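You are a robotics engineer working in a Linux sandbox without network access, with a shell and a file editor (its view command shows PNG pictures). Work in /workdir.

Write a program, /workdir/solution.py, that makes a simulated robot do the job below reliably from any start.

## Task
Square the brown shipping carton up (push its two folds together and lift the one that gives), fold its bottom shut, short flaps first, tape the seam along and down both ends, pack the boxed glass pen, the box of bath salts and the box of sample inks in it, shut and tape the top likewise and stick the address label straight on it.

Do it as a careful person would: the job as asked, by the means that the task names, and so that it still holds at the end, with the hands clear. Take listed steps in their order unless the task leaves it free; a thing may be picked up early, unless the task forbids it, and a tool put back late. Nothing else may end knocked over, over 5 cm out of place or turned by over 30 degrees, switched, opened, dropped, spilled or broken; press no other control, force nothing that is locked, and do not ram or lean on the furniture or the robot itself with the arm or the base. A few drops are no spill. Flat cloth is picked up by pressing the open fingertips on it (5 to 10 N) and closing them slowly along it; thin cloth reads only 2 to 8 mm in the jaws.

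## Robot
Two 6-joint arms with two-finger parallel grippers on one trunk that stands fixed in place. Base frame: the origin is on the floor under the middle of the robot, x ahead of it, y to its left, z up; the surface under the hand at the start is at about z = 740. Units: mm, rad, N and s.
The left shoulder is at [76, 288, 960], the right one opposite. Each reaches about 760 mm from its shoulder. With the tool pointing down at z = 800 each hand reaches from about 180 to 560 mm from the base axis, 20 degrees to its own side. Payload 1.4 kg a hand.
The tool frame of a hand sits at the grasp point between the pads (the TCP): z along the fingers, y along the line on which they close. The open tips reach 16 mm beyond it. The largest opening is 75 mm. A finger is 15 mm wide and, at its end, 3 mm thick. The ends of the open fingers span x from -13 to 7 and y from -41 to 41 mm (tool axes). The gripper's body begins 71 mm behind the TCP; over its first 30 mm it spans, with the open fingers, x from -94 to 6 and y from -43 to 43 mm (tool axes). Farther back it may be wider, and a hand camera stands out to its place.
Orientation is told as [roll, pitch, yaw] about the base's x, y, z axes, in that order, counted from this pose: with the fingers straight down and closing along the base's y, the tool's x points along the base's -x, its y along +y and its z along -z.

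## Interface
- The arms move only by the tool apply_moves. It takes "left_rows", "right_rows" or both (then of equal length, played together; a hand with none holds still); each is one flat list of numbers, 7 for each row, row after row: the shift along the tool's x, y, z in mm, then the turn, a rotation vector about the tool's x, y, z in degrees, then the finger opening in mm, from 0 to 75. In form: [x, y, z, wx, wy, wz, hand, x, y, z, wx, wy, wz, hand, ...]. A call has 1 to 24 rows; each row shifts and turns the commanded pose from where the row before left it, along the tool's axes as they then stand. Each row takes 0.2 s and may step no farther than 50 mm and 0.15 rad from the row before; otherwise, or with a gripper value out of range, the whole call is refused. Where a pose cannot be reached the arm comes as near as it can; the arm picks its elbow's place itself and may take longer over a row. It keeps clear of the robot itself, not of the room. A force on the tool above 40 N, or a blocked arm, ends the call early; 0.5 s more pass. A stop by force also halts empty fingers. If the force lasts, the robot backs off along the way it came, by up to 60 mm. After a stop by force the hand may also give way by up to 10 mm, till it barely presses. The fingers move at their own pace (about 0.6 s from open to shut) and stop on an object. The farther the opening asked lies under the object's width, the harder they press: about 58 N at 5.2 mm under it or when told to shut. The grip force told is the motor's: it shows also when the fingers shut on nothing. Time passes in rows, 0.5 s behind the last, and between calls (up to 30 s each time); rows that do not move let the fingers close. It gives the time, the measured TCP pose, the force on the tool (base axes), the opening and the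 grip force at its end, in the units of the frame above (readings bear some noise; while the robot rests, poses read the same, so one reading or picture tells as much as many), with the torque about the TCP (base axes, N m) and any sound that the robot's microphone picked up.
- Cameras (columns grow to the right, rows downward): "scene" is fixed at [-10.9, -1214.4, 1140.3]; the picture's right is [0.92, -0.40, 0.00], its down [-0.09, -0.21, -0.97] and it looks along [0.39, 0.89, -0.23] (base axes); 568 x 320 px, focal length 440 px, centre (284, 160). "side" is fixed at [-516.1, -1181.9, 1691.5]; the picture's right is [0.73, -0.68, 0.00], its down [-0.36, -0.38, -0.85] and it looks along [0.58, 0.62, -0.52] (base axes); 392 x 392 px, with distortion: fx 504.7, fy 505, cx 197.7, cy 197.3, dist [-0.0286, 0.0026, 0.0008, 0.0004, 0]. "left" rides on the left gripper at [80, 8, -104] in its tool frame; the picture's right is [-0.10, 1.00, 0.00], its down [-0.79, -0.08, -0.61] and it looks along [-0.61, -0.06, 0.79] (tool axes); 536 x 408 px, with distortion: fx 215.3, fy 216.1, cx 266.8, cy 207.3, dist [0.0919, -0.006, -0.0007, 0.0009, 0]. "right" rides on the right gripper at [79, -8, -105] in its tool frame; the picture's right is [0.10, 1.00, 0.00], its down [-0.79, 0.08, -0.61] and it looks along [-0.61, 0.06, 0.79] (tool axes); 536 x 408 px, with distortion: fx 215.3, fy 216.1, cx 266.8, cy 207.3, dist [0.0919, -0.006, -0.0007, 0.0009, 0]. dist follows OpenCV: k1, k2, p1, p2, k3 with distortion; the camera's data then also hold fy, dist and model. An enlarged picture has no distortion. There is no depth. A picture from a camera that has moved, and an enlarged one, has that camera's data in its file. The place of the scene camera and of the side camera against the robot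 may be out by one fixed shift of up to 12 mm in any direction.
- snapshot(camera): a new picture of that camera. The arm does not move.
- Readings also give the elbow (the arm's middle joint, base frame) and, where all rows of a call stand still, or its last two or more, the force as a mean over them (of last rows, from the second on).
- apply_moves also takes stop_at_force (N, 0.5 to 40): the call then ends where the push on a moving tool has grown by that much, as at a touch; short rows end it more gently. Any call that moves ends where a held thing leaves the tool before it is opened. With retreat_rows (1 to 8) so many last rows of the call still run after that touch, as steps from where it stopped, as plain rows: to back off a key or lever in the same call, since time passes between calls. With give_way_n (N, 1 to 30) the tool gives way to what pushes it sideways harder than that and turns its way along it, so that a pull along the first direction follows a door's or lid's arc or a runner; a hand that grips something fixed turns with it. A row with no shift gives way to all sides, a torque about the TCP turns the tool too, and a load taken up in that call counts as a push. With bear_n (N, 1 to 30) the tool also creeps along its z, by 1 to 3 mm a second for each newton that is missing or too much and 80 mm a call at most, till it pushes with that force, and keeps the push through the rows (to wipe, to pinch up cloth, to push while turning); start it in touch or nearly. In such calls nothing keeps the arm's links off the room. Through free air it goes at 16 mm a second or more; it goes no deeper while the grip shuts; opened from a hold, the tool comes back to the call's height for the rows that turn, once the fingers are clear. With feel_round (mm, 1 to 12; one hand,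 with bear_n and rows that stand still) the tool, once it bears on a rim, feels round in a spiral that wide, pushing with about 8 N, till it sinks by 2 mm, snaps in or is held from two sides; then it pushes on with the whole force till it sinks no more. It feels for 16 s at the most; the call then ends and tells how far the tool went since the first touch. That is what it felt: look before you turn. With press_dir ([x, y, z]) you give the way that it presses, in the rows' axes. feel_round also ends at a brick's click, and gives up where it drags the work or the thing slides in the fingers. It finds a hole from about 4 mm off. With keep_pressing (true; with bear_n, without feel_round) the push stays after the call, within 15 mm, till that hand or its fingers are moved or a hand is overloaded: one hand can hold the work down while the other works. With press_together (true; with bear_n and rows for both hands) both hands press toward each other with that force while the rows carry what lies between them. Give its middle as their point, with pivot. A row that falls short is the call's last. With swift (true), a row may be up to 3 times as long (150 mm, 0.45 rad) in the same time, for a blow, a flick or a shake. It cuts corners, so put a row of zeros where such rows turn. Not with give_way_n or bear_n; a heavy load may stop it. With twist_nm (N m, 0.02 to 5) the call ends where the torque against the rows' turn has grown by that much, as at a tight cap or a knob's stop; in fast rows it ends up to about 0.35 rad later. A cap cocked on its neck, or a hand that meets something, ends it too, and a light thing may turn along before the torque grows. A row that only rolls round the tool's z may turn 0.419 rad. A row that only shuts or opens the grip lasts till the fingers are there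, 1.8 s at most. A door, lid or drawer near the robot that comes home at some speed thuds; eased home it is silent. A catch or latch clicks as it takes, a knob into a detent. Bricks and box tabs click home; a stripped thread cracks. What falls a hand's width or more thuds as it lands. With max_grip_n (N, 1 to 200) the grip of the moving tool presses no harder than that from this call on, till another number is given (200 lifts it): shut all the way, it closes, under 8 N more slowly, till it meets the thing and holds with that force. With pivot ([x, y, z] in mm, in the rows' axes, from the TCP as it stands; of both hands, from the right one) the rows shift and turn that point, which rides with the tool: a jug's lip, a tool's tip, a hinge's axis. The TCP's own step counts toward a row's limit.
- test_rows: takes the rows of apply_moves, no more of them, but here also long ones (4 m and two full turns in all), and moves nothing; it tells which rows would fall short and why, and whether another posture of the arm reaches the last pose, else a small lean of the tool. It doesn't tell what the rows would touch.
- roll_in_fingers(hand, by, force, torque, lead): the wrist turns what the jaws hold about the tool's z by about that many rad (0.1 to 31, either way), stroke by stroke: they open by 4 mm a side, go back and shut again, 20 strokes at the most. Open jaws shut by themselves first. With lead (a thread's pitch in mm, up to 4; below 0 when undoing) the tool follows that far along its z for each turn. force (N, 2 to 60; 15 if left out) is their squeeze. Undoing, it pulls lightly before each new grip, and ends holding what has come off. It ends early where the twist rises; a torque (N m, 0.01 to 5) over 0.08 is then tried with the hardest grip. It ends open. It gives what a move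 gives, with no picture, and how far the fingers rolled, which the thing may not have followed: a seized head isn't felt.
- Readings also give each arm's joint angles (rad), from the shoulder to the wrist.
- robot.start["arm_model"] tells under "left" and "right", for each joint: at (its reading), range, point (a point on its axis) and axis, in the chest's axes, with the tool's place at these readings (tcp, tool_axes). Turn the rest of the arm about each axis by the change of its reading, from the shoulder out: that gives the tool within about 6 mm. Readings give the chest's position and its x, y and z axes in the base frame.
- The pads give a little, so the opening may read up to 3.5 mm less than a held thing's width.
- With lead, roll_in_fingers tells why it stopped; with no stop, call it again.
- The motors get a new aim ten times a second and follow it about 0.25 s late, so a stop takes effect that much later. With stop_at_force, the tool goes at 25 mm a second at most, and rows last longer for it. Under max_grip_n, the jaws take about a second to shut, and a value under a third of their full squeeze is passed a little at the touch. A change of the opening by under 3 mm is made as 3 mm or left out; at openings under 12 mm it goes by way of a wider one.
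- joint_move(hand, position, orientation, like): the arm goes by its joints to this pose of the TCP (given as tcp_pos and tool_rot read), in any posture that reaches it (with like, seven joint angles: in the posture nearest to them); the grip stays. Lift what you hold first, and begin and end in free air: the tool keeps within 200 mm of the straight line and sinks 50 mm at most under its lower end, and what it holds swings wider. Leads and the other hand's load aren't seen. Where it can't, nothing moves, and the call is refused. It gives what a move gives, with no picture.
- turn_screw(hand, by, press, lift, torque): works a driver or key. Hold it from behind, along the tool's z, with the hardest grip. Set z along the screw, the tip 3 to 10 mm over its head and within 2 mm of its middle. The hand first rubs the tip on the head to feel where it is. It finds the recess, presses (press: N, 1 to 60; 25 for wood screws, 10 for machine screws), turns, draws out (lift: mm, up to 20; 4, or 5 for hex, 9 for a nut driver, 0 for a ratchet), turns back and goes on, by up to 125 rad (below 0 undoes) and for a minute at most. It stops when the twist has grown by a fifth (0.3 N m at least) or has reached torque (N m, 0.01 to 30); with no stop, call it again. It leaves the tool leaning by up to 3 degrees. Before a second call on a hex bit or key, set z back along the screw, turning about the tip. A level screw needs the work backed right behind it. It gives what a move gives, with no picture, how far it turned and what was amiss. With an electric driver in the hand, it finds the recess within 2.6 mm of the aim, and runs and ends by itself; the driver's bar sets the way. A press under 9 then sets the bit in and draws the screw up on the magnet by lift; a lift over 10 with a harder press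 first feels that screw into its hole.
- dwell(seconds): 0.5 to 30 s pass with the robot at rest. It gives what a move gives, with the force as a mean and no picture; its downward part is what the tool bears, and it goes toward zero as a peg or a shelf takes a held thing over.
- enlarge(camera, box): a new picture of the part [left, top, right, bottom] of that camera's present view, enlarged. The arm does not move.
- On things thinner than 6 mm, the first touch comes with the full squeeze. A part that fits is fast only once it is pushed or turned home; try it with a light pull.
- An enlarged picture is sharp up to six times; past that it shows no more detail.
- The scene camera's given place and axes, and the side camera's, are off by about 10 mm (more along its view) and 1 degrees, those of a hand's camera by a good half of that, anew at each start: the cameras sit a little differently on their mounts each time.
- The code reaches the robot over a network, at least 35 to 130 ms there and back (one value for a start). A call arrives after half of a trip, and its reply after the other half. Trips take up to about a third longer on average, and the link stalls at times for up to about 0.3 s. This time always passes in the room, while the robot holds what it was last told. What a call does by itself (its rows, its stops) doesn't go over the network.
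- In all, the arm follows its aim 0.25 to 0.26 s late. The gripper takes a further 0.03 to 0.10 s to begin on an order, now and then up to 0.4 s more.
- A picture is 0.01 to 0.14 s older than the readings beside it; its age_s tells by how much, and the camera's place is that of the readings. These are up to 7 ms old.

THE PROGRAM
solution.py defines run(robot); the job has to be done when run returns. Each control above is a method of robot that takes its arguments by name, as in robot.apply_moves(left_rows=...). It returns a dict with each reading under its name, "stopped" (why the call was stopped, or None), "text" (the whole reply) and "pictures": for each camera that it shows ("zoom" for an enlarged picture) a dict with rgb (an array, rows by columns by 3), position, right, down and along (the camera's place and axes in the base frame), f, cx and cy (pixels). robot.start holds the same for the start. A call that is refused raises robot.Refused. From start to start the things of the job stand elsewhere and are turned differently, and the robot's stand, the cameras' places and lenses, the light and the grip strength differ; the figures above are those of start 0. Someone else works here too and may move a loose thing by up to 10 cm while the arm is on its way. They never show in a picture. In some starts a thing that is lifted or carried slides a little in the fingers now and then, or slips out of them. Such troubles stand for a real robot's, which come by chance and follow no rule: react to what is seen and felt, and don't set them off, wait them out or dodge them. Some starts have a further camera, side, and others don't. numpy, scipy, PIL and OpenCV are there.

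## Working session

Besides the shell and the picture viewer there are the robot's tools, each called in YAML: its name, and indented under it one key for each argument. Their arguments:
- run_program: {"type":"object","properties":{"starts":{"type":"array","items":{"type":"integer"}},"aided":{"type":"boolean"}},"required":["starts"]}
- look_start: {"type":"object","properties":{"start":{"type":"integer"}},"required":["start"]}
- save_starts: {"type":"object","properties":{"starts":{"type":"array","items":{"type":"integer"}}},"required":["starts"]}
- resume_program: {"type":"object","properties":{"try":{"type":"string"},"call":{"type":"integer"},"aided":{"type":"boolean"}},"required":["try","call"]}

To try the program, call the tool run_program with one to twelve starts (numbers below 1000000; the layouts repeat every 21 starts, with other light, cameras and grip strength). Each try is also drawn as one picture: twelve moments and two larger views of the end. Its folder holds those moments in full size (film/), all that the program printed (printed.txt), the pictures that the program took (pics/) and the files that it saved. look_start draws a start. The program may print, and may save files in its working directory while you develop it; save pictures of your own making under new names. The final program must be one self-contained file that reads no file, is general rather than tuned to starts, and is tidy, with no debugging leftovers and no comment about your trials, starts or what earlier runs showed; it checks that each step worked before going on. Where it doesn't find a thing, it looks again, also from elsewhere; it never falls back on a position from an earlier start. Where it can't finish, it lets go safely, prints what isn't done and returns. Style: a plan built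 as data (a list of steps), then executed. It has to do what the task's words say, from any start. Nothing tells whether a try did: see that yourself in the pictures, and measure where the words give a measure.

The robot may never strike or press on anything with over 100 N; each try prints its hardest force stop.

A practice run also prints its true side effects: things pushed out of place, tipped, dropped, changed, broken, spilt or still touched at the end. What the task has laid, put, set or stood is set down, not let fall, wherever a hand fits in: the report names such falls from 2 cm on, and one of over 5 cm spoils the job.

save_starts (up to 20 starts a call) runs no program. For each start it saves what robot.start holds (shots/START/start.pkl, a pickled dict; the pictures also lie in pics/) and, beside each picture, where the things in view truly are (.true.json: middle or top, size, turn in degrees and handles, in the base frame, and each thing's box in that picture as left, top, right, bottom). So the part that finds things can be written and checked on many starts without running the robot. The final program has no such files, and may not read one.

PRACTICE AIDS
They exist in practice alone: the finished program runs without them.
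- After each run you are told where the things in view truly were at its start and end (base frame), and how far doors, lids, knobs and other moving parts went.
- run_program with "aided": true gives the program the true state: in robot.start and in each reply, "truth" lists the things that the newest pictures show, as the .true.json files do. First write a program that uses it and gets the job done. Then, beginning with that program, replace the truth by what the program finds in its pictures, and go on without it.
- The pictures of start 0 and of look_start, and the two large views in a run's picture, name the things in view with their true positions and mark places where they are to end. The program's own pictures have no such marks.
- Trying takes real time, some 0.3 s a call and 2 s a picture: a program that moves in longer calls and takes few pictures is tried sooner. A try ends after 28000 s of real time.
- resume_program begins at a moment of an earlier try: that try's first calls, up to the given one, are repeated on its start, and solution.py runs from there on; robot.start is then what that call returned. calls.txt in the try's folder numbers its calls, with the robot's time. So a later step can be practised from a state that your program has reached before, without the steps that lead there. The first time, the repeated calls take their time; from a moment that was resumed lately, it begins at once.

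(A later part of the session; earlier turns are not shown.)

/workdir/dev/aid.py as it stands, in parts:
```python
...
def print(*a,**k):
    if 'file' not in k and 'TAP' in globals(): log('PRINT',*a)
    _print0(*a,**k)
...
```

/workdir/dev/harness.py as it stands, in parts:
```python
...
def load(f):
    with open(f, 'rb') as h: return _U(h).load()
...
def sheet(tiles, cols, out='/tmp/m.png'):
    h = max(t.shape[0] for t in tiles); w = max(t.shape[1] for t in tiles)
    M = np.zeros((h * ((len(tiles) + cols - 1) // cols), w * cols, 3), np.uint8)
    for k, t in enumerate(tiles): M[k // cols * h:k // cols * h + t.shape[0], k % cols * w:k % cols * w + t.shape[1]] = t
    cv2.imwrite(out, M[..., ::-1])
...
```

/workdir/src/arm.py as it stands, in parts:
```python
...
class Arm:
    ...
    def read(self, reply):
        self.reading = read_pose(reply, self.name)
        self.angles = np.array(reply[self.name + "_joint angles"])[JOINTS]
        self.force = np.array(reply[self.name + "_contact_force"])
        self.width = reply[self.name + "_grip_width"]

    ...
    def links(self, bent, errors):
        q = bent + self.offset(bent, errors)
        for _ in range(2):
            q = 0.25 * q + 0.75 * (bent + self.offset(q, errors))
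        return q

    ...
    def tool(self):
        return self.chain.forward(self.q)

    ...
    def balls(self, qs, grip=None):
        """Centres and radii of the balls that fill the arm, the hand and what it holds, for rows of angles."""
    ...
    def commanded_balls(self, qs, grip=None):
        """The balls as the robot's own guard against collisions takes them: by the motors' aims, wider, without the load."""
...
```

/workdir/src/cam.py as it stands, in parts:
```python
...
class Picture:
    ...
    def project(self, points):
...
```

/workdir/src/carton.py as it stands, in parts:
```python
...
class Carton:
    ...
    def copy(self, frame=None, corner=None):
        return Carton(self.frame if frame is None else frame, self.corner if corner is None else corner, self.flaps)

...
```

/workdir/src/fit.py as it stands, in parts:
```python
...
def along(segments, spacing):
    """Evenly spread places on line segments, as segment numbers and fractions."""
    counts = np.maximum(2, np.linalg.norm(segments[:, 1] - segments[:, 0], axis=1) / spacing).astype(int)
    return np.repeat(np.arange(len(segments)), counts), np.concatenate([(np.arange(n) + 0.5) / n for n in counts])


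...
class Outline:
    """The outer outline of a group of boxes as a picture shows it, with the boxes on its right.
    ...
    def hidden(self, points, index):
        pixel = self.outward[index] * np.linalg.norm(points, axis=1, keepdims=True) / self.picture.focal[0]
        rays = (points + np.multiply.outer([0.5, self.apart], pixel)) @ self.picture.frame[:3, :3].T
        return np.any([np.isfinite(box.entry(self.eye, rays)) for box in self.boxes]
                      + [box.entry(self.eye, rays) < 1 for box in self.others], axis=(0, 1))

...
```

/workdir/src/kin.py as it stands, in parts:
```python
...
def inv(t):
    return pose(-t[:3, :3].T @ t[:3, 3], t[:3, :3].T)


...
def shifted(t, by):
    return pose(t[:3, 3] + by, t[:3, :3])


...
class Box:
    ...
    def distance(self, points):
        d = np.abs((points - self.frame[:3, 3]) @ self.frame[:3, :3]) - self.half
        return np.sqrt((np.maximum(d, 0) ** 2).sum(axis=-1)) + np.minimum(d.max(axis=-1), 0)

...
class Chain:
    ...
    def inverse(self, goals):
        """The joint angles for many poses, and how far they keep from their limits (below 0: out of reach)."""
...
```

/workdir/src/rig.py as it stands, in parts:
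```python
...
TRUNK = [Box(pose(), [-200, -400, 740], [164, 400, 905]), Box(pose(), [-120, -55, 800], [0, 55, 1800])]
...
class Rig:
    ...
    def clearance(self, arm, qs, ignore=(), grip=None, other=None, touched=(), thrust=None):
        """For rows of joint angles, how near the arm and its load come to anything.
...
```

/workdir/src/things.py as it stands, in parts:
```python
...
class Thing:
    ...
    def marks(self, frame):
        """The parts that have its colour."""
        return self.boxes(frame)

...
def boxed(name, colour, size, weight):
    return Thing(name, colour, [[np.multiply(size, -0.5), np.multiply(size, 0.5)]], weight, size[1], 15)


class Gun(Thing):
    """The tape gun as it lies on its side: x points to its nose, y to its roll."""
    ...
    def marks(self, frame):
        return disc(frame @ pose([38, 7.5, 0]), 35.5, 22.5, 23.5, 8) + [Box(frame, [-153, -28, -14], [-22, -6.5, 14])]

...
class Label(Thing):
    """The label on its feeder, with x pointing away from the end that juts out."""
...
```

```bash
cd /workdir && sed -n '/^7[0-6] /p' runs/060_start3/trace.txt | cut -c1-260; echo; sed -n '/^7[3-8] /p' runs/060_start4/trace.txt | cut -c1-260; echo; sed -n '/^7[7-9] /p;/^8[0-3] /p' runs/060_start0/trace.txt | cut -c1-260; sed -n '80,140p' dev/harness.py
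```

```text
70 157s +0.4 take>hover>settle | r [ 459 -554  805] e[ 0.4  0.4 -0.8] 0.2d L0.3 F[-10   6   0] w56 
71 0s +0.6 relook>_look_saved>look | r [ 459 -554  805] e[ 0.4  0.4 -0.8] 0.2d L0.3 F[-10   6   0] w56 
72 158s +0.9 move>take>straight | r [ 462 -556  768] e[ 0.1 -1.2 10.2] 0.3d L0.3 F[-1 -2  5] w56 
73 159s +0.7 move>take>settle | r [ 463 -555  765] e[ 0.6 -0.7  7.3] 0.4d L1.3 F[-2  0  5] w56 
74 160s +1.2 move>take>fingers | r [ 462 -555  764] e[ 0.5 -0.6  5.9] 0.3d L0.3 F[-4  1  4] w56 
75 161s +0.8 move>take>straight | r [ 461 -553  800] e[-1.1  2.1 -5.9] 0.8d L0.3 F[ 2 -2 -3] w56 
76 0s +0.6 relook>_look_saved>look | r [ 461 -553  800] e[-1.1  2.1 -5.9] 0.8d L0.3 F[ 2 -2 -3] w56 

73 150s +0.7 move>take>straight | l [436  92 776] e[ 0.4 -1.2  1.4] 0.3d L0.4 F[-1  1  2] w75 
74 151s +0.5 move>take>straight | l [435  92 763] e[ 0.2 -1.   0.5] 0.3d L0.4 F[0 1 3] w75 
75 154s +2.2 move>take>fingers | l [434  91 760] e[-0.8 -1.8 -1.9] 0.3d L0.4 F[3 0 2] w51 
76 156s +1.4 move>take>fingers | l [434  91 760] e[-0.8 -1.8 -1.9] 0.3d L0.4 F[ 2 -1  2] w51 
77 158s +1.7 move>take>straight | l [436  91 824] e[ 1.4 -2.   1.5] 0.5d L0.4 F[0 0 0] w37 stopped in row 6 (left hand): the held thing left the tool; the commanded pose is now the measured one
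78 161s +1.4 move>set_down>travel | l [394 349 824] e[ 2.1 -1.4  3.2] 0.7d L0.0 F[ 3  1 -1] w0 

77 0s +0.5 relook>_look_saved>look | l [243  63 811] e[ 0.2 -0.9 -0.7] 0.3d L0.3 F[ 3 -3 -1] w75 
78 151s +0.6 move>take>straight | l [241  62 799] e[ 0.1 -0.3 35.4] 0.3d L0.3 F[1 0 2] w75 
79 151s +0.4 move>take>straight | l [241  61 799] e[-0.5 -0.7 47.4] 0.4d L0.0 F[1 0 2] w75 
80 153s +0.7 move>take>fingers | l [240  61 799] e[-0.3 -0.1 -0.8] 0.1d L0.0 F[1 0 2] w60 
81 154s +0.7 move>take>fingers | l [241  62 798] e[-0.2  0.5 -1. ] 0.1d L0.0 F[1 0 2] w40 
82 155s +0.6 move>take>straight | l [240  65 809] e[-1.3  2.4 -3. ] 0.6d L0.0 F[-1  3 -1] w24 
83 158s +1.4 move>set_down>travel | l [447 328 857] e[-1.9  1.8 -1. ] 0.6d L0.0 F[-4 -1  0] w0 
    ws = [(v.get('n', 0), v['now'] if 'back' not in k else 180 - v['now']) for k, v in parts.items() if k.endswith('wall')]
    c = Carton(np.eye(4), max(ws)[1] if ws else 2.0)
    for (w, e) in c.flaps:
        k = f"c_{w}_{'top' if e > 0 else 'bottom'}"
        if k in parts: c.flaps[w, e] = parts[k]['now']
    P = c.panels(); A, B = [], []
    for k, v in fresh.items():
        _, w, kind = k.split('_')
        if kind == 'wall': A.append(P[w].frame[:3, 3]); B.append(v['centre'])
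        else:
            e = 1 if kind == 'top' else -1
            A += [P[w, e].frame[:3, 3], c.flap(w, e)[:3, 3]]; B += [v['centre'], v['pivot']]
    A, B = np.array(A), np.array(B, float); r = Rotation.align_vectors(B - B.mean(0), A - A.mean(0))[0].as_matrix()
    c.frame = pose(B.mean(0) - r @ A.mean(0), r); c.misfit = np.abs(apply(c.frame, A) - B).max(); c.frame = G @ c.frame
    return c
def describe(c):
    f = c.frame
    return f"at {f[:3,3]} x {f[:3,0].round(2).tolist()} z {f[:3,2].round(2).tolist()} corner {c.corner:.1f} bot(f,r,b,l) {np.array([c.flaps[w,-1] for w in WALLS])} top {np.array([c.flaps[w,1] for w in WALLS])}"
WHY=[False]; _plan=Rig.plan
def _plan_why(self,arm,layers,costs=0.0,links=None,touched=None,others=None,room=5.0,**scene):
    w=_plan(self,arm,layers,costs,links,touched,others,room,**scene)
    if w is None and WHY[0]:
        layers=np.asarray(layers); cs=np.broadcast_to(costs,layers.shape[:2]); out=[]
        for k,l in enumerate(layers):
            qs,sl=arm.chain.inverse(l); ok=(sl>0)&np.isfinite(cs[k])
            if not ok.any(): out.append(f'{k}:reach({np.degrees(sl[np.isfinite(cs[k])].max()):.0f})'); continue
            kw=dict(other=None if others is None else others[k],touched=touched[k] if touched else (),**scene); f=self.clearance(arm,qs[ok],**kw)
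            if f.max()<room:
                q=qs[ok][f.argmax()]; names=[n for n in list(self.obstacles)+['table','arm'] if self.clearance(arm,q,**{**kw,'ignore':(*kw.get('ignore',()),n)})[0]>f.max()+1e-6]
                if self.clearance(arm,q,**{**kw,'touched':()})[0]>f.max()+1e-6: names.append('touched')
                out.append(f'{k}:{f.max():.0f}{names or "body"}')
        (print if WHY[0]=='print' else log)('  no plan',arm.name,len(layers),'layers:',' '.join(out) or 'no chain')
    return w
Rig.plan=_plan_why

_call0=Rig.call; TRACE=[]
def _call_traced(self,name,**k):
    t0=time.time(); r=_call0(self,name,**k)
    if 'TAP' in globals() and not globals().get('DRY'):
        fr=[f.name for f in traceback.extract_stack()[:-1] if f.filename.endswith('solution.py') and f.name not in('play','run','call')]
        with open('trace.txt','a') as h:
            print(TAP.n,f"{r.get('time',0):.0f}s +{time.time()-t0:.1f}",'>'.join(fr[-3:]),*[f"| {a.name[0]} {apply(a.tool,TIP).round().astype(int)} e{apply(a.tool,TIP)-apply(a.target,TIP)} {gap(a.tool,a.target)[1]:.1f}d L{np.degrees(np.abs(a.lead).max()):.1f} F{a.force.round().astype(int)} w{a.width:.0f}" for a in self.arms if a.name+'_rows' in k or k.get('camera')==a.name],r['stopped'] or '',file=h)
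    return r
Rig.call=_call_traced
_look0=Rig.look; LOOKS=[]
def _look_saved(self,arm,*a,**k):
    p=_look0(self,arm,*a,**k)
    if 'TAP' in globals() and not globals().get('DRY'):
        fr=[f.name for f in traceback.extract_stack()[:-1] if f.filename.endswith('solution.py') and f.name not in('run','watch','<listcomp>')]
        p.n=TAP.n; p.tag='>'.join(fr[-3:]); p.truth={k:v for k,v in TAP.truth.items() if v['n']==TAP.n}; os.makedirs('looks',exist_ok=True); a,p.arm=p.arm,p.arm.name; dump(p,f'looks/{TAP.n:04d}.pkl'); p.arm=a; LOOKS.append(TAP.n)
    return p
Rig.look=_look_saved
```

```bash
cd /workdir && cat src/arm.py
```

```text
# ----------------------------------------------------------------------------------------------------------------------
# The arms
# ----------------------------------------------------------------------------------------------------------------------

HANDS = ("left", "right")
JOINTS = [0, 1, 3, 4, 5, 6]
STIFFNESS = np.array([80.0, 80, 80, 10, 10, 10])                  # N m per rad
FRICTION = np.radians([0.18, 0.65, 0.4, 0.25, 0.45, 0.35])        # how far a moving joint trails its aim
PLAY = np.radians([0.11, 0.045, 0.05, 0.04, 0.03, 0.07])          # how far a link trails its motor
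SAG = np.radians([0, 0.045, 0, 0.3, 0.3, 0.3])                    # rad per N m
LINK_MASSES = np.array([1.4, 1.0, 0.45, 0.4, 0.9])
DRIFT = np.array([[4.3, 0, -0.75], [0, -2.0, 0], [0, 0.45, 0]])   # mm by which the tool shifts per degree of the wrist's offsets
ERROR_SPREAD = np.r_[0.5, 0.5, 0.5, 3, 3, 3, 3, 3, 4, 0.3, 0.3, 0.7, 0.7, 0.7, 0.3, 0.3, 0.3]   # joints, base, camera mount
FINGER = np.array([[-37.7, 0, -30], [-25.4, 0, -10], [-12.3, 0, 8], [-4, 0, 16], [6.2, 0.9, 16], [6.6, 2.7, 8],
                   [6, 6.7, -12], [6.6, 11, -24], [6.6, 16.1, -36], [5.9, 22, -48]])
FINGER_BASES = (np.array([[6.1, 22.6, -56], [6, 24.2, -70], [-25, 24.4, -70]]),
                np.array([[7.9, 22.8, -56], [6.4, 24, -62], [-25, 24, -62]]))
FINGER_BALLS = np.array([[3, 1.5, 12, 4], [-3, 1.5, 12, 4], [1, 2.5, 3, 5], [-10, 2.5, 3, 5], [0, 4, -10, 6],
                         [-18, 4, -10, 6], [-2, 7, -26, 8], [-26, 6, -26, 8], [-6, 11, -42, 12], [-36, 10, -44, 12],
                         [-6, 12, -60, 12], [-32, 12, -60, 12], [-58, 12, -60, 12], [-82, 12, -62, 12]])
PALM_BALLS = np.array([[x, y, -86, 18] for x in (-78, -44, -10) for y in (-27, 0, 27)]
                      + [[-44, 0, -120, 36], [5, 0, -123, 9], [28, 0, -119, 9], [52, 0, -115, 9], [84, 0, -110, 22]])
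TIP = np.array([1.0, 0, 16])
TIP_CORNERS = np.vstack([FINGER[2:6], FINGER[4:6] * [1, -1, 1]]) - TIP


def read_pose(reply, name):
    return pose(reply[name + "_tcp_pos"], Rotation.from_euler("xyz", reply[name + "_tool_rot"]).as_matrix() @ DOWN)


class Arm:
    """One arm. Its angles are those of its links; the motors read them with the errors found by calibration."""

    def __init__(self, name, start):
        self.name, self.side = name, 1 if name == "left" else -1
        model, chest = start["arm_model"][name], pose(start["chest position"], np.array(start["chest axes"]).T)
        tool = np.array(model["tool_axes"])
        low, high = np.array(model["range"])[JOINTS].T
        self.motors = Chain(np.array(model["at"])[JOINTS], apply(chest, np.array(model["point"])[JOINTS]),
                            np.array([chest[:3, :3] @ unit(model["axis"][j]) for j in JOINTS]),
                            chest @ pose(model["tcp"], axes(tool[2], tool[0])), low, high)
        self.mount = pose([79.2, 7.7 * self.side, -104.5], axes([-0.61, -0.06 * self.side, 0.79], [-0.1 * self.side, 1, 0]))
        self.lens, self.grey = Picture(start["pictures"][name]), np.array([128.0, 126, 116])
        self.grip, self.mounted = 75.0, False
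        self.unload()
        self.way = np.zeros(6)
        self.errors = np.zeros(len(ERROR_SPREAD))
        self.read(start)
        self.calibrate(self.errors)
        self.resume()

    def read(self, reply):
        self.reading = read_pose(reply, self.name)
        self.angles = np.array(reply[self.name + "_joint angles"])[JOINTS]
        self.force = np.array(reply[self.name + "_contact_force"])
        self.width = reply[self.name + "_grip_width"]

    def unload(self):
        """The hand holds nothing. A load has balls that fill it, a weight and a middle, in the tool's frame."""
        self.held, self.weight, self.middle = np.zeros((0, 4)), 0.0, np.zeros(3)

    @contextmanager
    def supposing(self, **state):
        """For planning, lets the arm be in another state for a while."""
        before = {name: getattr(self, name) for name in state}
        vars(self).update(state)
        try:
            yield
        finally:
            vars(self).update(before)

    def resume(self):
        """Takes the place where the arm stands as its aim."""
        self.sent, self.goal, self.way = self.reading, self.q, np.zeros(6)
        self.relax()

    def relax(self):
        """Drops the pushes and the corrections that its aim holds."""
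        self.lead, self.push, self.thrust = np.zeros(6), np.zeros(6), np.zeros(3)

    def base(self, errors):
        foot = pose(self.motors.points[0])
        return foot @ twist(np.r_[errors[6:11], 0]) @ inv(foot)

    def calibrate(self, errors):
        if hasattr(self, "goal"):
            self.goal = self.links(self.goal - self.offset(self.goal, self.errors), errors)
        self.errors, m, base = errors, self.motors, self.base(errors)
        offset, margin = np.radians(errors[:6]), np.array([0.1, 0.1, 0.08, 0.05, 0.05, 0.06])
        self.chain = Chain(m.q0, apply(base, m.points), m.spins @ base[:3, :3].T, base @ m.tool,
                           np.maximum(m.low + np.maximum(offset, 0) + margin, [-9, -9, 0.5, -9, -9, -9]), m.high + np.minimum(offset, 0) - margin)
        self.camera = self.mount @ twist(errors[11:])
        p = self.chain.points
        crook = p[2] + 60 * unit(unit(p[2] - p[1]) + np.cross(unit(p[3] - p[2]), self.chain.spins[2]))
        links = [(1, p[1] + s * (p[2] - p[1]), 42) for s in (0, 0.25, 0.5, 0.75, 1)]
        links += [(2, crook + s * (p[3] - crook), 38) for s in np.linspace(0, 1, 6)]
        wrist = p[5] + self.chain.spins[5] * np.dot(p[4] - p[5], self.chain.spins[5])
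        links += [(3, p[3], 42), (3, (p[3] + p[4]) / 2, 38), (3, wrist + 58 * unit(p[4] - wrist), 40), (4, wrist, 42)]
        self.link_of = np.array([j for j, _, _ in links])
        self.link_balls = np.array([[*centre, radius] for _, centre, radius in links])

    def drift(self, errors):
        return errors[3:6] @ DRIFT * [1, self.side, 1]

    def offset(self, q, errors):
        """How far links at these angles stand from what their motors read."""
        jacobian = self.motors.jacobians(q)[1][0] * np.c_[[1, 1, 1, 1300, 1300, 1300]]
        return np.radians(errors[:6]) + np.linalg.solve(jacobian @ jacobian.T + 2500 * np.eye(6), np.r_[self.drift(errors), 0, 0, 0]) @ jacobian

    def links(self, bent, errors):
        q = bent + self.offset(bent, errors)
        for _ in range(2):
            q = 0.25 * q + 0.75 * (bent + self.offset(q, errors))
        return q

    def sag(self, q):
        """How far gravity bends each joint beyond its motor."""
        m = self.motors
        links = m.motions(q)[0]
        p = (links[:, :3, :3] @ m.points[..., None])[..., 0] + links[:, :3, 3]
        spins = (links[:, :3, :3] @ m.spins[..., None])[..., 0]
        middles = np.vstack([(p[1:4] + p[2:5]) / 2, p[5], apply(links[5] @ m.tool, [[-30, 0, -90], self.middle])])
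        masses = np.triu(np.ones((6, 6)), -1) * np.r_[LINK_MASSES, self.weight / 9.81]
        moment = masses @ middles - masses.sum(axis=1, keepdims=True) * p
        return SAG * 9.81e-3 * (moment[:, 0] * spins[:, 1] - moment[:, 1] * spins[:, 0])

    @property
    def bent(self):
        """The links' angles, but for the calibrated offsets."""
        return self.angles + self.sag(self.angles) - PLAY * self.way

    @property
    def q(self):
        return self.links(self.bent, self.errors)

    @property
    def tool(self):
        return self.chain.forward(self.q)

    @property
    def target(self):
        return self.chain.forward(self.goal)

    def aim(self, q):
        """The pose to command so that the links come to these angles."""
        motor = q - self.offset(q, self.errors)
        motor = motor - self.sag(motor) + (FRICTION + PLAY) * self.way + self.lead + self.push
        motor = motor + self.bend_for(q, self.weight * Z, self.middle)
        return self.motors.forward(np.clip(motor, self.motors.low + 0.01, self.motors.high - 0.01))

    def bend_for(self, q, force, at=TIP):
        """How far the joints' aims must lie ahead for a point of the tool to push with this force."""
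        tools, jacobians = self.chain.jacobians(q)
        forces = np.broadcast_to(force, (len(tools), 3))
        wrenches = np.hstack([forces, np.cross(tools[:, :3, :3] @ at, forces)])
        return (wrenches[:, None] @ jacobians).reshape(np.shape(q)) * 1e-3 / STIFFNESS

    def lag(self, at=TIP):
        """How far a point of the tool is from where it is wanted, and the force that would make up for it."""
        error = apply(self.target, at) - apply(self.tool, at)
        bends = self.bend_for(np.tile(self.goal, (3, 1)), np.eye(3), at)
        return error, np.linalg.solve(1e3 * bends * STIFFNESS @ bends.T, error)

    def hand_balls(self, grip=None):
        """The balls that fill the hand, those of the fingertips last."""
        finger = FINGER_BALLS[::-1] + [0, (self.grip if grip is None else grip) / 2, 0, 0]
        return np.vstack([PALM_BALLS, np.stack([finger, finger * [1, -1, 1, 1]], axis=1).reshape(-1, 4)])

    def balls(self, qs, grip=None):
        """Centres and radii of the balls that fill the arm, the hand and what it holds, for rows of angles."""
        links = self.chain.motions(qs)
        hand = moved(self.chain.tool, np.vstack([self.held, self.hand_balls(grip)]))
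        frames = links[:, self.link_of]
        arm = (frames[..., :3, :3] @ self.link_balls[:, :3, None])[..., 0] + frames[..., :3, 3]
        tool = hand[:, :3] @ links[:, 5, :3, :3].transpose(0, 2, 1) + links[:, 5, None, :3, 3]
        return np.concatenate([arm, tool], axis=1), np.r_[self.link_balls[:, 3], hand[:, 3]]

    def commanded_balls(self, qs, grip=None):
        """The balls as the robot's own guard against collisions takes them: by the motors' aims, wider, without the load."""
        if self.weight:
            qs = qs + self.bend_for(qs, self.weight * Z, self.middle)
        centres, radii = self.balls(qs - np.radians(self.errors[:6]), grip)
        links = len(self.link_balls)
        own = np.r_[:links, links + len(self.held):len(radii)]
        return centres[:, own] - self.errors[6:9] - self.drift(self.errors), radii[own] + np.where(own < links, 11, 2)

    def finger_outline(self, opening):
        """The outline of both fingers as the hand's camera sees it, in the tool's frame, dark on its right."""
        outlines = []
        for base, side in zip(FINGER_BASES, (self.side, -self.side)):
            points = (np.vstack([FINGER, base]) + [0, opening / 2, 0]) * [1, side, 1]
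            outlines.append(points if side > 0 else points[::-1])
        return outlines

    def find_mount(self, picture):
        """Finds where the camera sits on the hand from the outline of the open fingers."""
        outline = apply(inv(self.mount), np.vstack([chain_of(o) for o in self.finger_outline(self.width)]))
        darkness, picture.hidden[:] = -picture.rgb.mean(axis=2) / 70, False
        index, part = along(outline, 6)
        way = outline[index, 1] - outline[index, 0]
        points = outline[index, 0] + part[:, None] * way
        normal = (picture.project(points + 0.01 * way) - picture.project(points))[:, ::-1] * [-1, 1]
        normal *= 3 / np.linalg.norm(normal, axis=1, keepdims=True)
        shifts = np.mgrid[-14:14.1:1, -14:14.1:1, -21:21.1:1.5].reshape(3, -1).T
        pixels = picture.project((points - shifts[:, None]).reshape(-1, 3)).reshape(len(shifts), -1, 2)
        soft = cv2.GaussianBlur(darkness, (0, 0), 1)
        contrast = np.clip(sample(soft, pixels + normal) - sample(soft, pixels - normal), -0.5, 0.5).mean(axis=1)
        x = np.r_[shifts[contrast.argmax()], 0, 0, 0]
        for search, scale in ((4, 0.8), (3, 0.5), (2, 0.3)):
            edges = Edges(picture, darkness, apply(inv(twist(x)), outline), search, 0.05, spacing=3)
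            x, _ = solve(lambda x: edges.residuals(apply(inv(twist(x)), outline)), x, [6, 6, 8, 0.35, 0.35, 0.35], scale=scale)
        if edges.support(apply(inv(twist(x)), outline)).sum() > 0.65 * edges.expected.sum():
            self.mount, self.mounted = self.mount @ twist(x), True
            self.calibrate(self.errors)
        return self.mounted

    def own_mask(self, picture):
        """The pixels of the hand's camera that show the hand itself."""
        mask = np.zeros((picture.height, picture.width), np.uint8)
        corners = np.array([[x, y, z] for x in (8, -94) for y in (-46, 46) for z in (-60, -104)])
        for points in self.finger_outline(self.width) + [corners]:
            pixels = picture.project(apply(inv(self.camera), points))
            cv2.fillConvexPoly(mask, cv2.convexHull(pixels.round().astype(np.int32)), 1)
        return cv2.dilate(mask, np.ones((9, 9), np.uint8)) > 0

    def aimed(self, eyes, at, rolls, above):
        """The tool's poses that put its camera at these eyes, with a point so many degrees above the picture's middle."""
        sights = unit(at - eyes)
        rights = unit(np.cross(unit((at - self.chain.points[0]) * [1, 1, 0]) + 0.6 * Z, sights))
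        turns = np.stack([rights, np.cross(sights, rights), sights], axis=-1) @ spun(Z, np.radians(rolls)) @ spun(X, -np.radians(above))
        return poses_of(eyes, turns) @ inv(self.camera)

    def follow(self, poses):
        """Joint angles along a row of poses, or None where the arm cannot follow it."""
        qs, slack = self.chain.inverse(poses)
        return qs if slack.min() > -0.03 and np.abs(np.diff(np.vstack([self.goal, qs]), axis=0)).max() < 0.7 else None
```

```bash
cd /workdir && cat src/fit.py | sed -n '1,150p'; cat tools/lib.py; ls runs/060_start*/cases | tr '\n' ' '
```

```text
def solve(residuals, x, sigma, centre=None, scale=1.0, rounds=6):
    """Robust least squares with a Gaussian prior. Gives the solution and its covariance."""
    x, sigma = np.array(x, float), np.asarray(sigma, float)
    centre = np.zeros(len(x)) if centre is None else np.asarray(centre, float)
    steps = np.diag(np.minimum(sigma, 1.0) * 1e-3)
    for _ in range(rounds):
        r = residuals(x)
        jac = np.column_stack([(residuals(x + s) - r) / s.max() for s in steps])
        step = np.zeros(len(x))
        for _ in range(5):
            weight = 1 / (1 + ((r + jac @ step) / scale) ** 2) / scale ** 2 / 4
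            normal = jac.T @ (jac * weight[:, None]) + np.diag(sigma ** -2.0)
            step = -np.linalg.solve(normal, jac.T @ (weight * r) + (x - centre) / sigma ** 2)
        x += step
        if np.abs(step).max() < 0.02:
            break
    return x, np.linalg.inv(normal)


def along(segments, spacing):
    """Evenly spread places on line segments, as segment numbers and fractions."""
    counts = np.maximum(2, np.linalg.norm(segments[:, 1] - segments[:, 0], axis=1) / spacing).astype(int)
    return np.repeat(np.arange(len(segments)), counts), np.concatenate([(np.arange(n) + 0.5) / n for n in counts])


class Edges:
    """Where the edges of a model are found in a picture.

    Segments are given in the camera's frame. With sign 1 the feature is higher on the right of a segment
    as the picture shows it, with -1 on its left, with 0 on either side. Of two edges, the one nearer to the aim
    is taken, which lies so many pixels to the right."""

    def __init__(self, picture, feature, segments, search, least, sign=1, spacing=5.0, hidden=None, aim=0):
        self.picture = picture
        index, part = along(segments, spacing)
        a, b = segments[index, 0], segments[index, 1]
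        points = a + part[:, None] * (b - a)
        pixels = picture.project(points)
        tangent = picture.project(points + 0.01 * (b - a)) - pixels
        tangent /= np.linalg.norm(tangent, axis=1, keepdims=True) + 1e-9
        normal = tangent[:, ::-1] * [-1, 1]
        seen = picture.inside(pixels, 4) & (points[:, 2] > 15) & picture.clear(pixels)
        if hidden is not None:
            seen &= ~hidden(points, index)
        offsets = np.arange(-search - 1.5, search + 1.6, 0.5)
        line = pixels[:, None] + offsets[None, :, None] * normal[:, None]
        profile = sum(sample(feature, line + k * tangent[:, None]) for k in (-1.2, 0, 1.2)) / 3
        slope = gaussian_filter1d(profile, 1.4, axis=1, order=1) * 2
        sign = np.broadcast_to(sign, len(segments))[index, None]
        slope = np.where(sign == 0, np.abs(slope), slope * sign)
        slope[~picture.clear(line)] = 0
        peak = (slope[:, 3:-3] >= slope[:, 2:-4]) & (slope[:, 3:-3] >= slope[:, 4:-2])
        score = np.minimum(slope[:, 3:-3], 4 * least) + 0.05 * slope[:, 3:-3]
        j = np.argmax(peak * score * (1 - 0.4 * np.abs(offsets[3:-3] - aim) / search), axis=1) + 3
        k = np.arange(len(j))
        before, here, after = slope[k, j - 1], slope[k, j], slope[k, j + 1]
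        shift = offsets[j] + 0.25 * np.clip((before - after) / np.minimum(before - 2 * here + after, -1e-6), -1, 1)
        found = seen & (here > least) & peak[k, j - 3]
        self.expected = np.bincount(index[seen], minlength=len(segments))
        self.index, self.part, self.normal = index[found], part[found], normal[found]
        self.pixels = (pixels + shift[:, None] * normal)[found]

    def residuals(self, segments):
        a, b = segments[self.index, 0], segments[self.index, 1]
        pixels = self.picture.project(a + self.part[:, None] * (b - a)) if len(a) else self.pixels
        return ((pixels - self.pixels) * self.normal).sum(axis=1)

    def support(self, segments, within=1.0):
        """For each segment, how many of its places lie on an edge."""
        return np.bincount(self.index[np.abs(self.residuals(segments)) < within], minlength=len(self.expected))


def chain_of(points):
    points = np.asarray(points, float)
    return np.stack([points[:-1], points[1:]], axis=1)


Fit = namedtuple("Fit", "x share count spread")


class Outline:
    """The outer outline of a group of boxes as a picture shows it, with the boxes on its right.

    Parts of it that lie behind the other boxes, or within so many pixels of another part, are left out."""

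    def __init__(self, picture, boxes, others=(), apart=2.0):
        self.picture, self.boxes, self.others, self.apart = picture, boxes, others, apart
        self.eye, shared = picture.frame[:3, 3], np.equal(*SIGNS[BOX_EDGES.T])
        picks = []
        for k, box in enumerate(boxes):
            facing = SIGNS[BOX_EDGES[:, 0]] * apply(inv(box.frame), self.eye) > box.half
            rim = BOX_EDGES[(facing & shared).sum(axis=1) == 1]
            a, b = (box.corners() - self.eye)[rim.T]
            picks.append(8 * k + np.where((np.cross(a, b) @ (box.frame[:3, 3] - self.eye) > 0)[:, None], rim, rim[:, ::-1]))
        self.picks = np.vstack(picks)
        self.segments = self.moved(np.vstack([box.corners() for box in boxes]))
        self.outward = unit(np.cross(self.segments[:, 1], self.segments[:, 0]))

    def moved(self, corners):
        """Its segments in the camera's frame, for other places of the boxes' corners."""
        return apply(inv(self.picture.frame), corners[self.picks])

    def hidden(self, points, index):
        pixel = self.outward[index] * np.linalg.norm(points, axis=1, keepdims=True) / self.picture.focal[0]
        rays = (points + np.multiply.outer([0.5, self.apart], pixel)) @ self.picture.frame[:3, :3].T
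        return np.any([np.isfinite(box.entry(self.eye, rays)) for box in self.boxes]
                      + [box.entry(self.eye, rays) < 1 for box in self.others], axis=(0, 1))

    def flanks(self, offset, spacing):
        """Points of the base frame so many mm inside and outside of the outline."""
        index, part = along(self.segments, spacing)
        points = self.segments[index, 0] + part[:, None] * (self.segments[index, 1] - self.segments[index, 0])
        keep = ~self.hidden(points, index)
        return apply(self.picture.frame, points[keep] + np.multiply.outer([-offset, offset], self.outward[index[keep]]))


def sweep(pictures, colour, shape, frames, reach, step, plane=(X, Y)):
    """The frame at which a shape's outline fits a colour best, among these and their shifts in a plane."""
    grid = np.arange(-reach, reach + 0.1, step)
    shifts = np.stack(np.meshgrid(grid, grid), axis=-1).reshape(-1, 2) @ np.array(plane)
    scores = np.zeros((len(frames), len(shifts)))
    for picture in pictures:
        like = cv2.GaussianBlur(picture.like(colour), (0, 0), 1.5)
        for k, frame in enumerate(frames):
            boxes = shape(frame)
            spacing = np.clip(max(box.half.max() for box in boxes) / 5, 8, 30)
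            points = Outline(picture, boxes).flanks(0.7 * step, spacing)[:, None] + shifts[:, None]
            pixels = picture.pixels(points)
            u, v = np.moveaxis(np.clip(pixels.round().astype(int), 0, [picture.width - 1, picture.height - 1]), -1, 0)
            scores[k] += (np.subtract(*like[v, u]) * picture.clear(pixels).all(axis=0)).sum(axis=1)
    k, shift = np.unravel_index(scores.argmax(), scores.shape)
    return shifted(frames[k], shifts[shift])


def fit_outline(pictures, colour, shape, spread, others=(), searches=(9, 5, 3)):
    """Lays the outline of shape(x) on the edges of a colour. x is expected near 0, within its spread."""
    x = np.zeros(len(spread))
    for search in searches:
        outlines = [Outline(picture, shape(x), others, search) for picture in pictures]
        found = [Edges(o.picture, o.picture.like(colour), o.segments, search, 0.06, hidden=o.hidden) for o in outlines]

        def residuals(x):
            corners = np.vstack([box.corners() for box in shape(x)])
            return np.concatenate([edges.residuals(outline.moved(corners)) for outline, edges in zip(outlines, found)])
        x, covariance = solve(residuals, x, spread, scale=search / 3, rounds=3)
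    count = (np.abs(residuals(x)) < 2.5).sum()
    return Fit(x, count / max(sum(edges.expected.sum() for edges in found), 1), count, np.sqrt(np.diag(covariance)))
import pickle,sys,glob,json,os
for _f in open('/workdir/src/ORDER').read().split(): exec(compile(open('/workdir/src/'+_f).read(),_f,'exec'))
exec(open('/workdir/dev/harness.py').read())
class FakeRobot:
    class Refused(Exception): pass
    def __init__(s,n): s.start=pickle.load(open(f'/workdir/shots/{n}/start.pkl','rb'))
def truth_of(n):
    return {SHORT(t['name']):t for f in glob.glob(f'/workdir/shots/{n}/pics/*.true.json') for t in json.load(open(f))['things']}
def carton_of(t):
    if 'c' in t: return flat(*t['c']['centre'][:2],t['c']['yaw'])
    w=t.get('c_back_wall') or t['c_right_wall']; yaw=heading(-np.array(w['axis']))-90
    T=flat(*w['pivot'][:2],yaw); return T@pose([-265 if 'c_back_wall' in t else -115,0,0])
_J=Job; exec(open('/workdir/exp/common.py').read()); Job=_J
runs/060_start0/cases: 0049_search.pkl 0051_search.pkl 0058_relook.pkl 0067_grasp.pkl 0072_relook.pkl 0077_relook.pkl  runs/060_start3/cases: 0049_search.pkl 0053_relook.pkl 0061_grasp.pkl 0066_relook.pkl 0071_relook.pkl 0076_relook.pkl 0082_relook.pkl 0088_relook.pkl 0095_relook.pkl 0100_relook.pkl 0105_relook.pkl 0111_relook.pkl  runs/060_start4/cases: 0048_search.pkl 0052_relook.pkl 0060_grasp.pkl 0068_relook.pkl 0072_relook.pkl  runs/060_start5/cases: 0051_search.pkl 0057_relook.pkl 0064_grasp.pkl 0069_relook.pkl 0072_relook.pkl 0080_grasp.pkl 0085_relook.pkl 0090_relook.pkl 0099_grasp.pkl 0107_relook.pkl 0111_relook.pkl 0119_grasp.pkl 0128_relook.pkl 0128_search.pkl 0132_carton.pkl 0147_carton.pkl 0168_carton.pkl 0189_carton.pkl 0209_carton.pkl 0227_carton.pkl 
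```

```bash
cd /workdir && cat src/cam.py | sed -n '5,115p'
```

```text
HUES = {"card": (54, 20, 0.32), "red": (2, 26, 0.6), "purple": (-62, 25, 0.55), "yellow": (79, 11, 0.8),
        "teal": (-176, 25, 0.6)}                                  # the tint's angle, its leeway and its strength


class Picture:
    """One picture with its lens. Points are given in the camera's frame: x right, y down, z ahead."""

    def __init__(self, data):
        self.rgb = np.asarray(data["rgb"], np.float32)
        self.height, self.width = self.rgb.shape[:2]
        self.focal = np.array([data["f"], data.get("fy", data["f"])])
        self.centre = np.array([data["cx"], data["cy"]]) - 0.5
        self.dist = np.array(data.get("dist", np.zeros(5)), float)
        self.read = pose(data["position"], axes(data["along"], data["right"]))
        self.frame, self.hidden, self.likes = self.read, np.zeros(self.rgb.shape[:2], bool), {}

    def project(self, points):
        points = np.atleast_2d(points)
        xy = points[:, :2] / np.maximum(points[:, 2:], 1.0)
        xy *= np.minimum(1, 2.2 / np.maximum(np.linalg.norm(xy, axis=1, keepdims=True), 1e-9))
        x, y = xy.T
        k1, k2, p1, p2, k3 = self.dist
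        r2 = x * x + y * y
        radial = 1 + r2 * (k1 + r2 * (k2 + r2 * k3))
        bent = np.column_stack([x * radial + 2 * p1 * x * y + p2 * (r2 + 2 * x * x),
                                y * radial + p1 * (r2 + 2 * y * y) + 2 * p2 * x * y])
        return bent * self.focal + self.centre

    def rays(self, pixels):
        matrix = np.array([[self.focal[0], 0, self.centre[0]], [0, self.focal[1], self.centre[1]], [0, 0, 1]])
        stop = (cv2.TERM_CRITERIA_COUNT, 20, 0)
        xy = cv2.undistortPointsIter(np.asarray(pixels, float).reshape(-1, 1, 2), matrix, self.dist, None, None, stop)
        return np.column_stack([xy.reshape(-1, 2), np.ones(len(xy))])

    def inside(self, pixels, border=2):
        return ((pixels >= border) & (pixels <= [self.width - 1 - border, self.height - 1 - border])).all(axis=-1)

    def pixels(self, points):
        """Where points of the base frame appear."""
        points = np.asarray(points, float)
        return self.project(apply(inv(self.frame), points.reshape(-1, 3))).reshape(points.shape[:-1] + (2,))

    def on_plane(self, pixels, height):
        """The points of a level plane that these pixels show."""
        rays = self.rays(pixels) @ self.frame[:3, :3].T
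        return self.frame[:3, 3] + rays * ((height - self.frame[2, 3]) / np.minimum(rays[:, 2], -1e-3))[:, None]

    def cover(self, own, balls):
        """Notes which pixels are hidden: by the camera's own hand, or by these balls."""
        v, u = np.mgrid[2:self.height + 2:4, 2:self.width + 2:4]
        rays, centres = unit(self.rays(np.column_stack([u.ravel(), v.ravel()]))), apply(inv(self.frame), balls[:, :3])
        behind = ((centres ** 2).sum(axis=1) - np.maximum(rays @ centres.T, 0) ** 2 < (balls[:, 3] + 5) ** 2).any(axis=1)
        self.hidden = own | np.kron(behind.reshape(u.shape), np.ones((4, 4), bool))[:self.height, :self.width]

    def clear(self, pixels):
        """Which pixels lie in the picture and are not hidden."""
        u, v = np.moveaxis(np.clip(pixels.round().astype(int), 0, [self.width - 1, self.height - 1]), -1, 0)
        return self.inside(pixels) & ~self.hidden[v, u]

    def shows(self, points):
        """Which points of the base frame are in view."""
        return self.clear(self.pixels(points)) & ((points - self.frame[:3, 3]) @ self.frame[:3, 2] > 15)

    def find_grey(self):
        """The colour of the bare table, or None where too little of it is in view."""
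        v, u = np.mgrid[2:self.height:5, 2:self.width:5].reshape(2, -1)
        x, y, _ = self.on_plane(np.column_stack([u, v]), TABLE).T
        colours = np.log(cv2.blur(self.rgb, (5, 5))[v, u] + 4)
        tints = -np.diff(colours, axis=1)
        bare = (x > 250) & (x < 750) & (np.abs(y + 150) < 650) & ~self.hidden[v, u] & (colours.mean(axis=1) > 4.2)
        bare &= (np.abs(tints[:, 0] - 0.02) < 0.13) & (np.abs(tints[:, 1] - 0.08) < 0.17)
        return np.exp(np.median(colours[bare], axis=0)) if bare.sum() > 400 else None

    @cached_property
    def colour(self):
        """The picture in units of the table's colour."""
        return ((self.rgb + 4) / self.grey).astype(np.float32)

    @cached_property
    def tint(self):
        """The logarithms of red over green and of green over blue."""
        return -np.diff(np.log(cv2.GaussianBlur(self.colour, (0, 0), 0.8)), axis=2)

    @cached_property
    def warmth(self):
        return self.colour[..., 0] - self.colour[..., 2]

    @cached_property
    def brightness(self):
        """The logarithm of the brightness, 0 for the table."""
        return np.log(self.colour.mean(axis=2))

    def like(self, colour):
        """How much each pixel has this colour, from 0 to 1."""
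        if colour not in self.likes:
            if colour == "white":
                like = np.clip(self.brightness + 0.5, 0, 1.2)
            elif colour == "grey":
                like = np.clip(1.2 - np.linalg.norm(self.tint, axis=2) / 0.25, 0, 1) * np.clip(2 + 2.5 * self.brightness, 0, 1)
            else:
                hue, leeway, full = HUES[colour]
                strength, aside = np.moveaxis(self.tint @ rot(Z, hue)[:2, :2], -1, 0)
                like = np.clip(strength / full, 0, 1) * np.clip(3 - 2.5 * np.degrees(np.arctan2(np.abs(aside), strength)) / leeway, 0, 1)
            self.likes[colour] = like.astype(np.float32)
        return self.likes[colour]


def sample(image, pixels):
    return map_coordinates(image, [pixels[..., 1], pixels[..., 0]], order=1, mode="nearest")
```

```bash
cd /workdir && cat > tools/held.py <<'E'
exec(open('/workdir/tools/lib.py').read())
def things(): return {t.name:t for t in (boxed("pen", "purple", [200, 44, 33], 1.0), boxed("bath salts", "yellow", [100, 55, 40], 2.0),boxed("inks", "teal", [80, 52, 45], 1.5),Gun(),Label())}
def over(p,boxes,col,im=None):
    im=p.rgb.astype(np.uint8).copy() if im is None else im
    o=Outline(p,boxes); index,part=along(o.segments,2); pts=o.segments[index,0]+part[:,None]*(o.segments[index,1]-o.segments[index,0]); pts=pts[~o.hidden(pts,index)&(pts[:,2]>10)]
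    for u,v in p.project(pts).round().astype(int): cv2.circle(im,(int(u),int(v)),0,col,-1)
    return im
def looks(f,c): return [load(os.path.dirname(f)+f'/../looks/{n:04d}.pkl') for n in c['looks']]
if __name__=='__main__' and len(sys.argv)>1 and 'held' in sys.argv[0]:
    tiles=[]
    for f in sorted(glob.glob('/workdir/runs/'+sys.argv[1]+'/cases/*_grasp.pkl'))[:6]:
        c=load(f); p=looks(f,c)[0]; th=things()[c['name']]
        im=over(p,th.marks(p.tool@inv(c['before'])),(0,255,0)); im=over(p,th.marks(p.tool@inv(c['found'])),(255,0,0),im); tiles.append(im)
    sheet(tiles,3)
E
python3 tools/held.py '060_start[345]'
```

```text
(no output)
```

View /tmp/m.png

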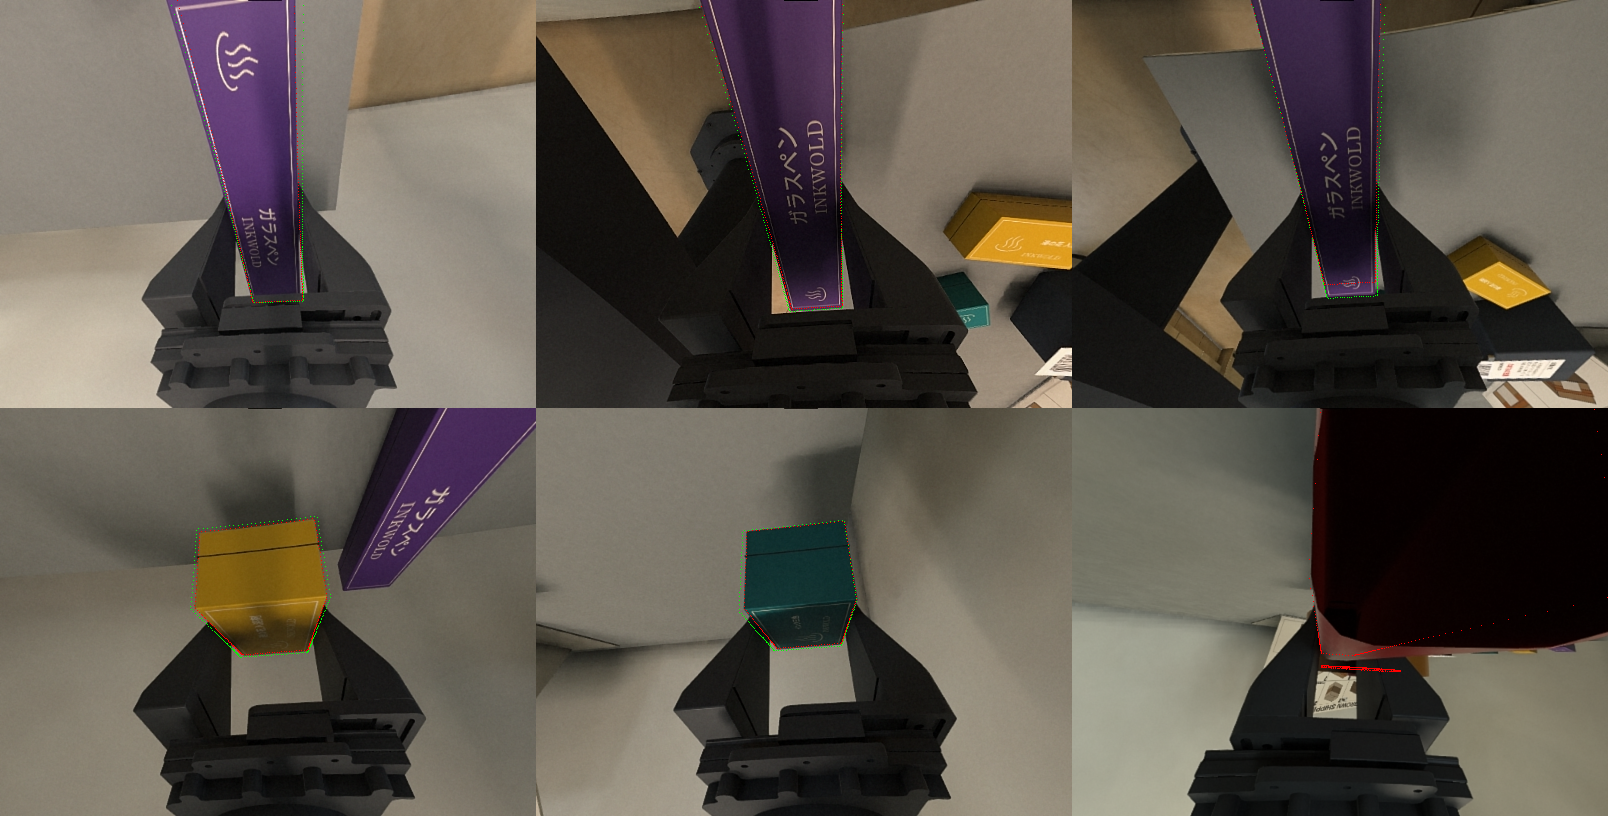

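```bash
cd /workdir && ls runs/036_start4/pics runs/047_start4/pics runs/053_start4/pics runs/038_start4/pics runs/018_start4/pics| grep -i "right\|:" | grep -v json | tr '\n' ' '; cat > /tmp/t1.py <<'E'
exec(open('/workdir/tools/lib.py').read())
job=load(glob.glob('/workdir/runs/060_start0/ck_*_s4.pkl')[0])['job']; rig=job.rig; a=rig.left
p=load('/workdir/runs/060_start0/looks/0077.pkl'); q=a.links(p.bent,a.errors); print(np.degrees(q), p.tool[:3].round(2), a.errors[:11])
for dz in (0,-12,-20,-45,-60):
    qs,sl=a.chain.inverse(shifted(p.tool,dz*Z)); c,r=a.commanded_balls(qs,75); c=c[0]
    d=np.array([b.distance(c)-r for b in TRUNK]).min(0); d[:4]=999; k=np.argsort(d)[:3]
    c2,r2=a.balls(qs,75); d2=np.array([b.distance(c2[0])-r2 for b in TRUNK]).min(0); d2[:4]=999
    print(dz,np.degrees(qs[0]),[(int(i),c[i].round().tolist(),int(r[i]),round(d[i])) for i in k],d2.min().round(), rig.clearance(a,qs,('pen','table','arm'),75))
print(job.sight.table[:2,3])
E
python3 /tmp/t1.py
```

```text
runs/018_start4/pics: 121_right.png 133_right.png 144_right.png runs/036_start4/pics: 280_right.png 312_right.png 324_right.png runs/038_start4/pics: 327_right.png runs/047_start4/pics: 308_right.png 340_right.png runs/053_start4/pics: 717_right.png 729_right.png [ 55.9  23.6 112.3  44.   89.6 -26.2] [[ -0.1   1.   -0.  243.6]
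 [  1.    0.1  -0.   61.7]
 [ -0.   -0.   -1.  827.3]] [-0.2 -0.2  0.3  4.7 -0.3 -5.  -0.2 -0.4 -0.7  0.1 -0.4]
0 [ 55.9  23.6 112.3  44.   89.6 -26.2] [(36, [182.0, 32.0, 888.0], 14, 4), (40, [184.0, 31.0, 870.0], 14, 6), (34, [187.0, 7.0, 890.0], 14, 9)] 19.0 [19.4]
-12 [ 55.9  25.1 113.4  41.5  89.6 -26.2] [(36, [182.0, 32.0, 876.0], 14, 4), (40, [184.0, 31.0, 858.0], 14, 6), (34, [187.0, 7.0, 878.0], 14, 9)] 19.0 [19.4]
-20 [ 55.9  26.1 114.1  39.8  89.6 -26.2] [(36, [182.0, 32.0, 868.0], 14, 4), (40, [184.0, 31.0, 850.0], 14, 6), (34, [187.0, 7.0, 870.0], 14, 9)] 19.0 [19.4]
-45 [ 55.9  29.6 115.7  34.7  89.6 -26.1] [(36, [182.0, 32.0, 843.0], 14, 4), (40, [184.0, 31.0, 825.0], 14, 6), (34, [187.0, 7.0, 845.0], 14, 9)] 19.0 [19.4]
-60 [ 55.9  31.8 116.4  31.7  89.6 -26.1] [(36, [182.0, 32.0, 828.0], 14, 4), (40, [184.0, 31.0, 810.0], 14, 6), (34, [187.0, 7.0, 830.0], 14, 9)] 19.0 [19.4]
[ 188. -895.]
```

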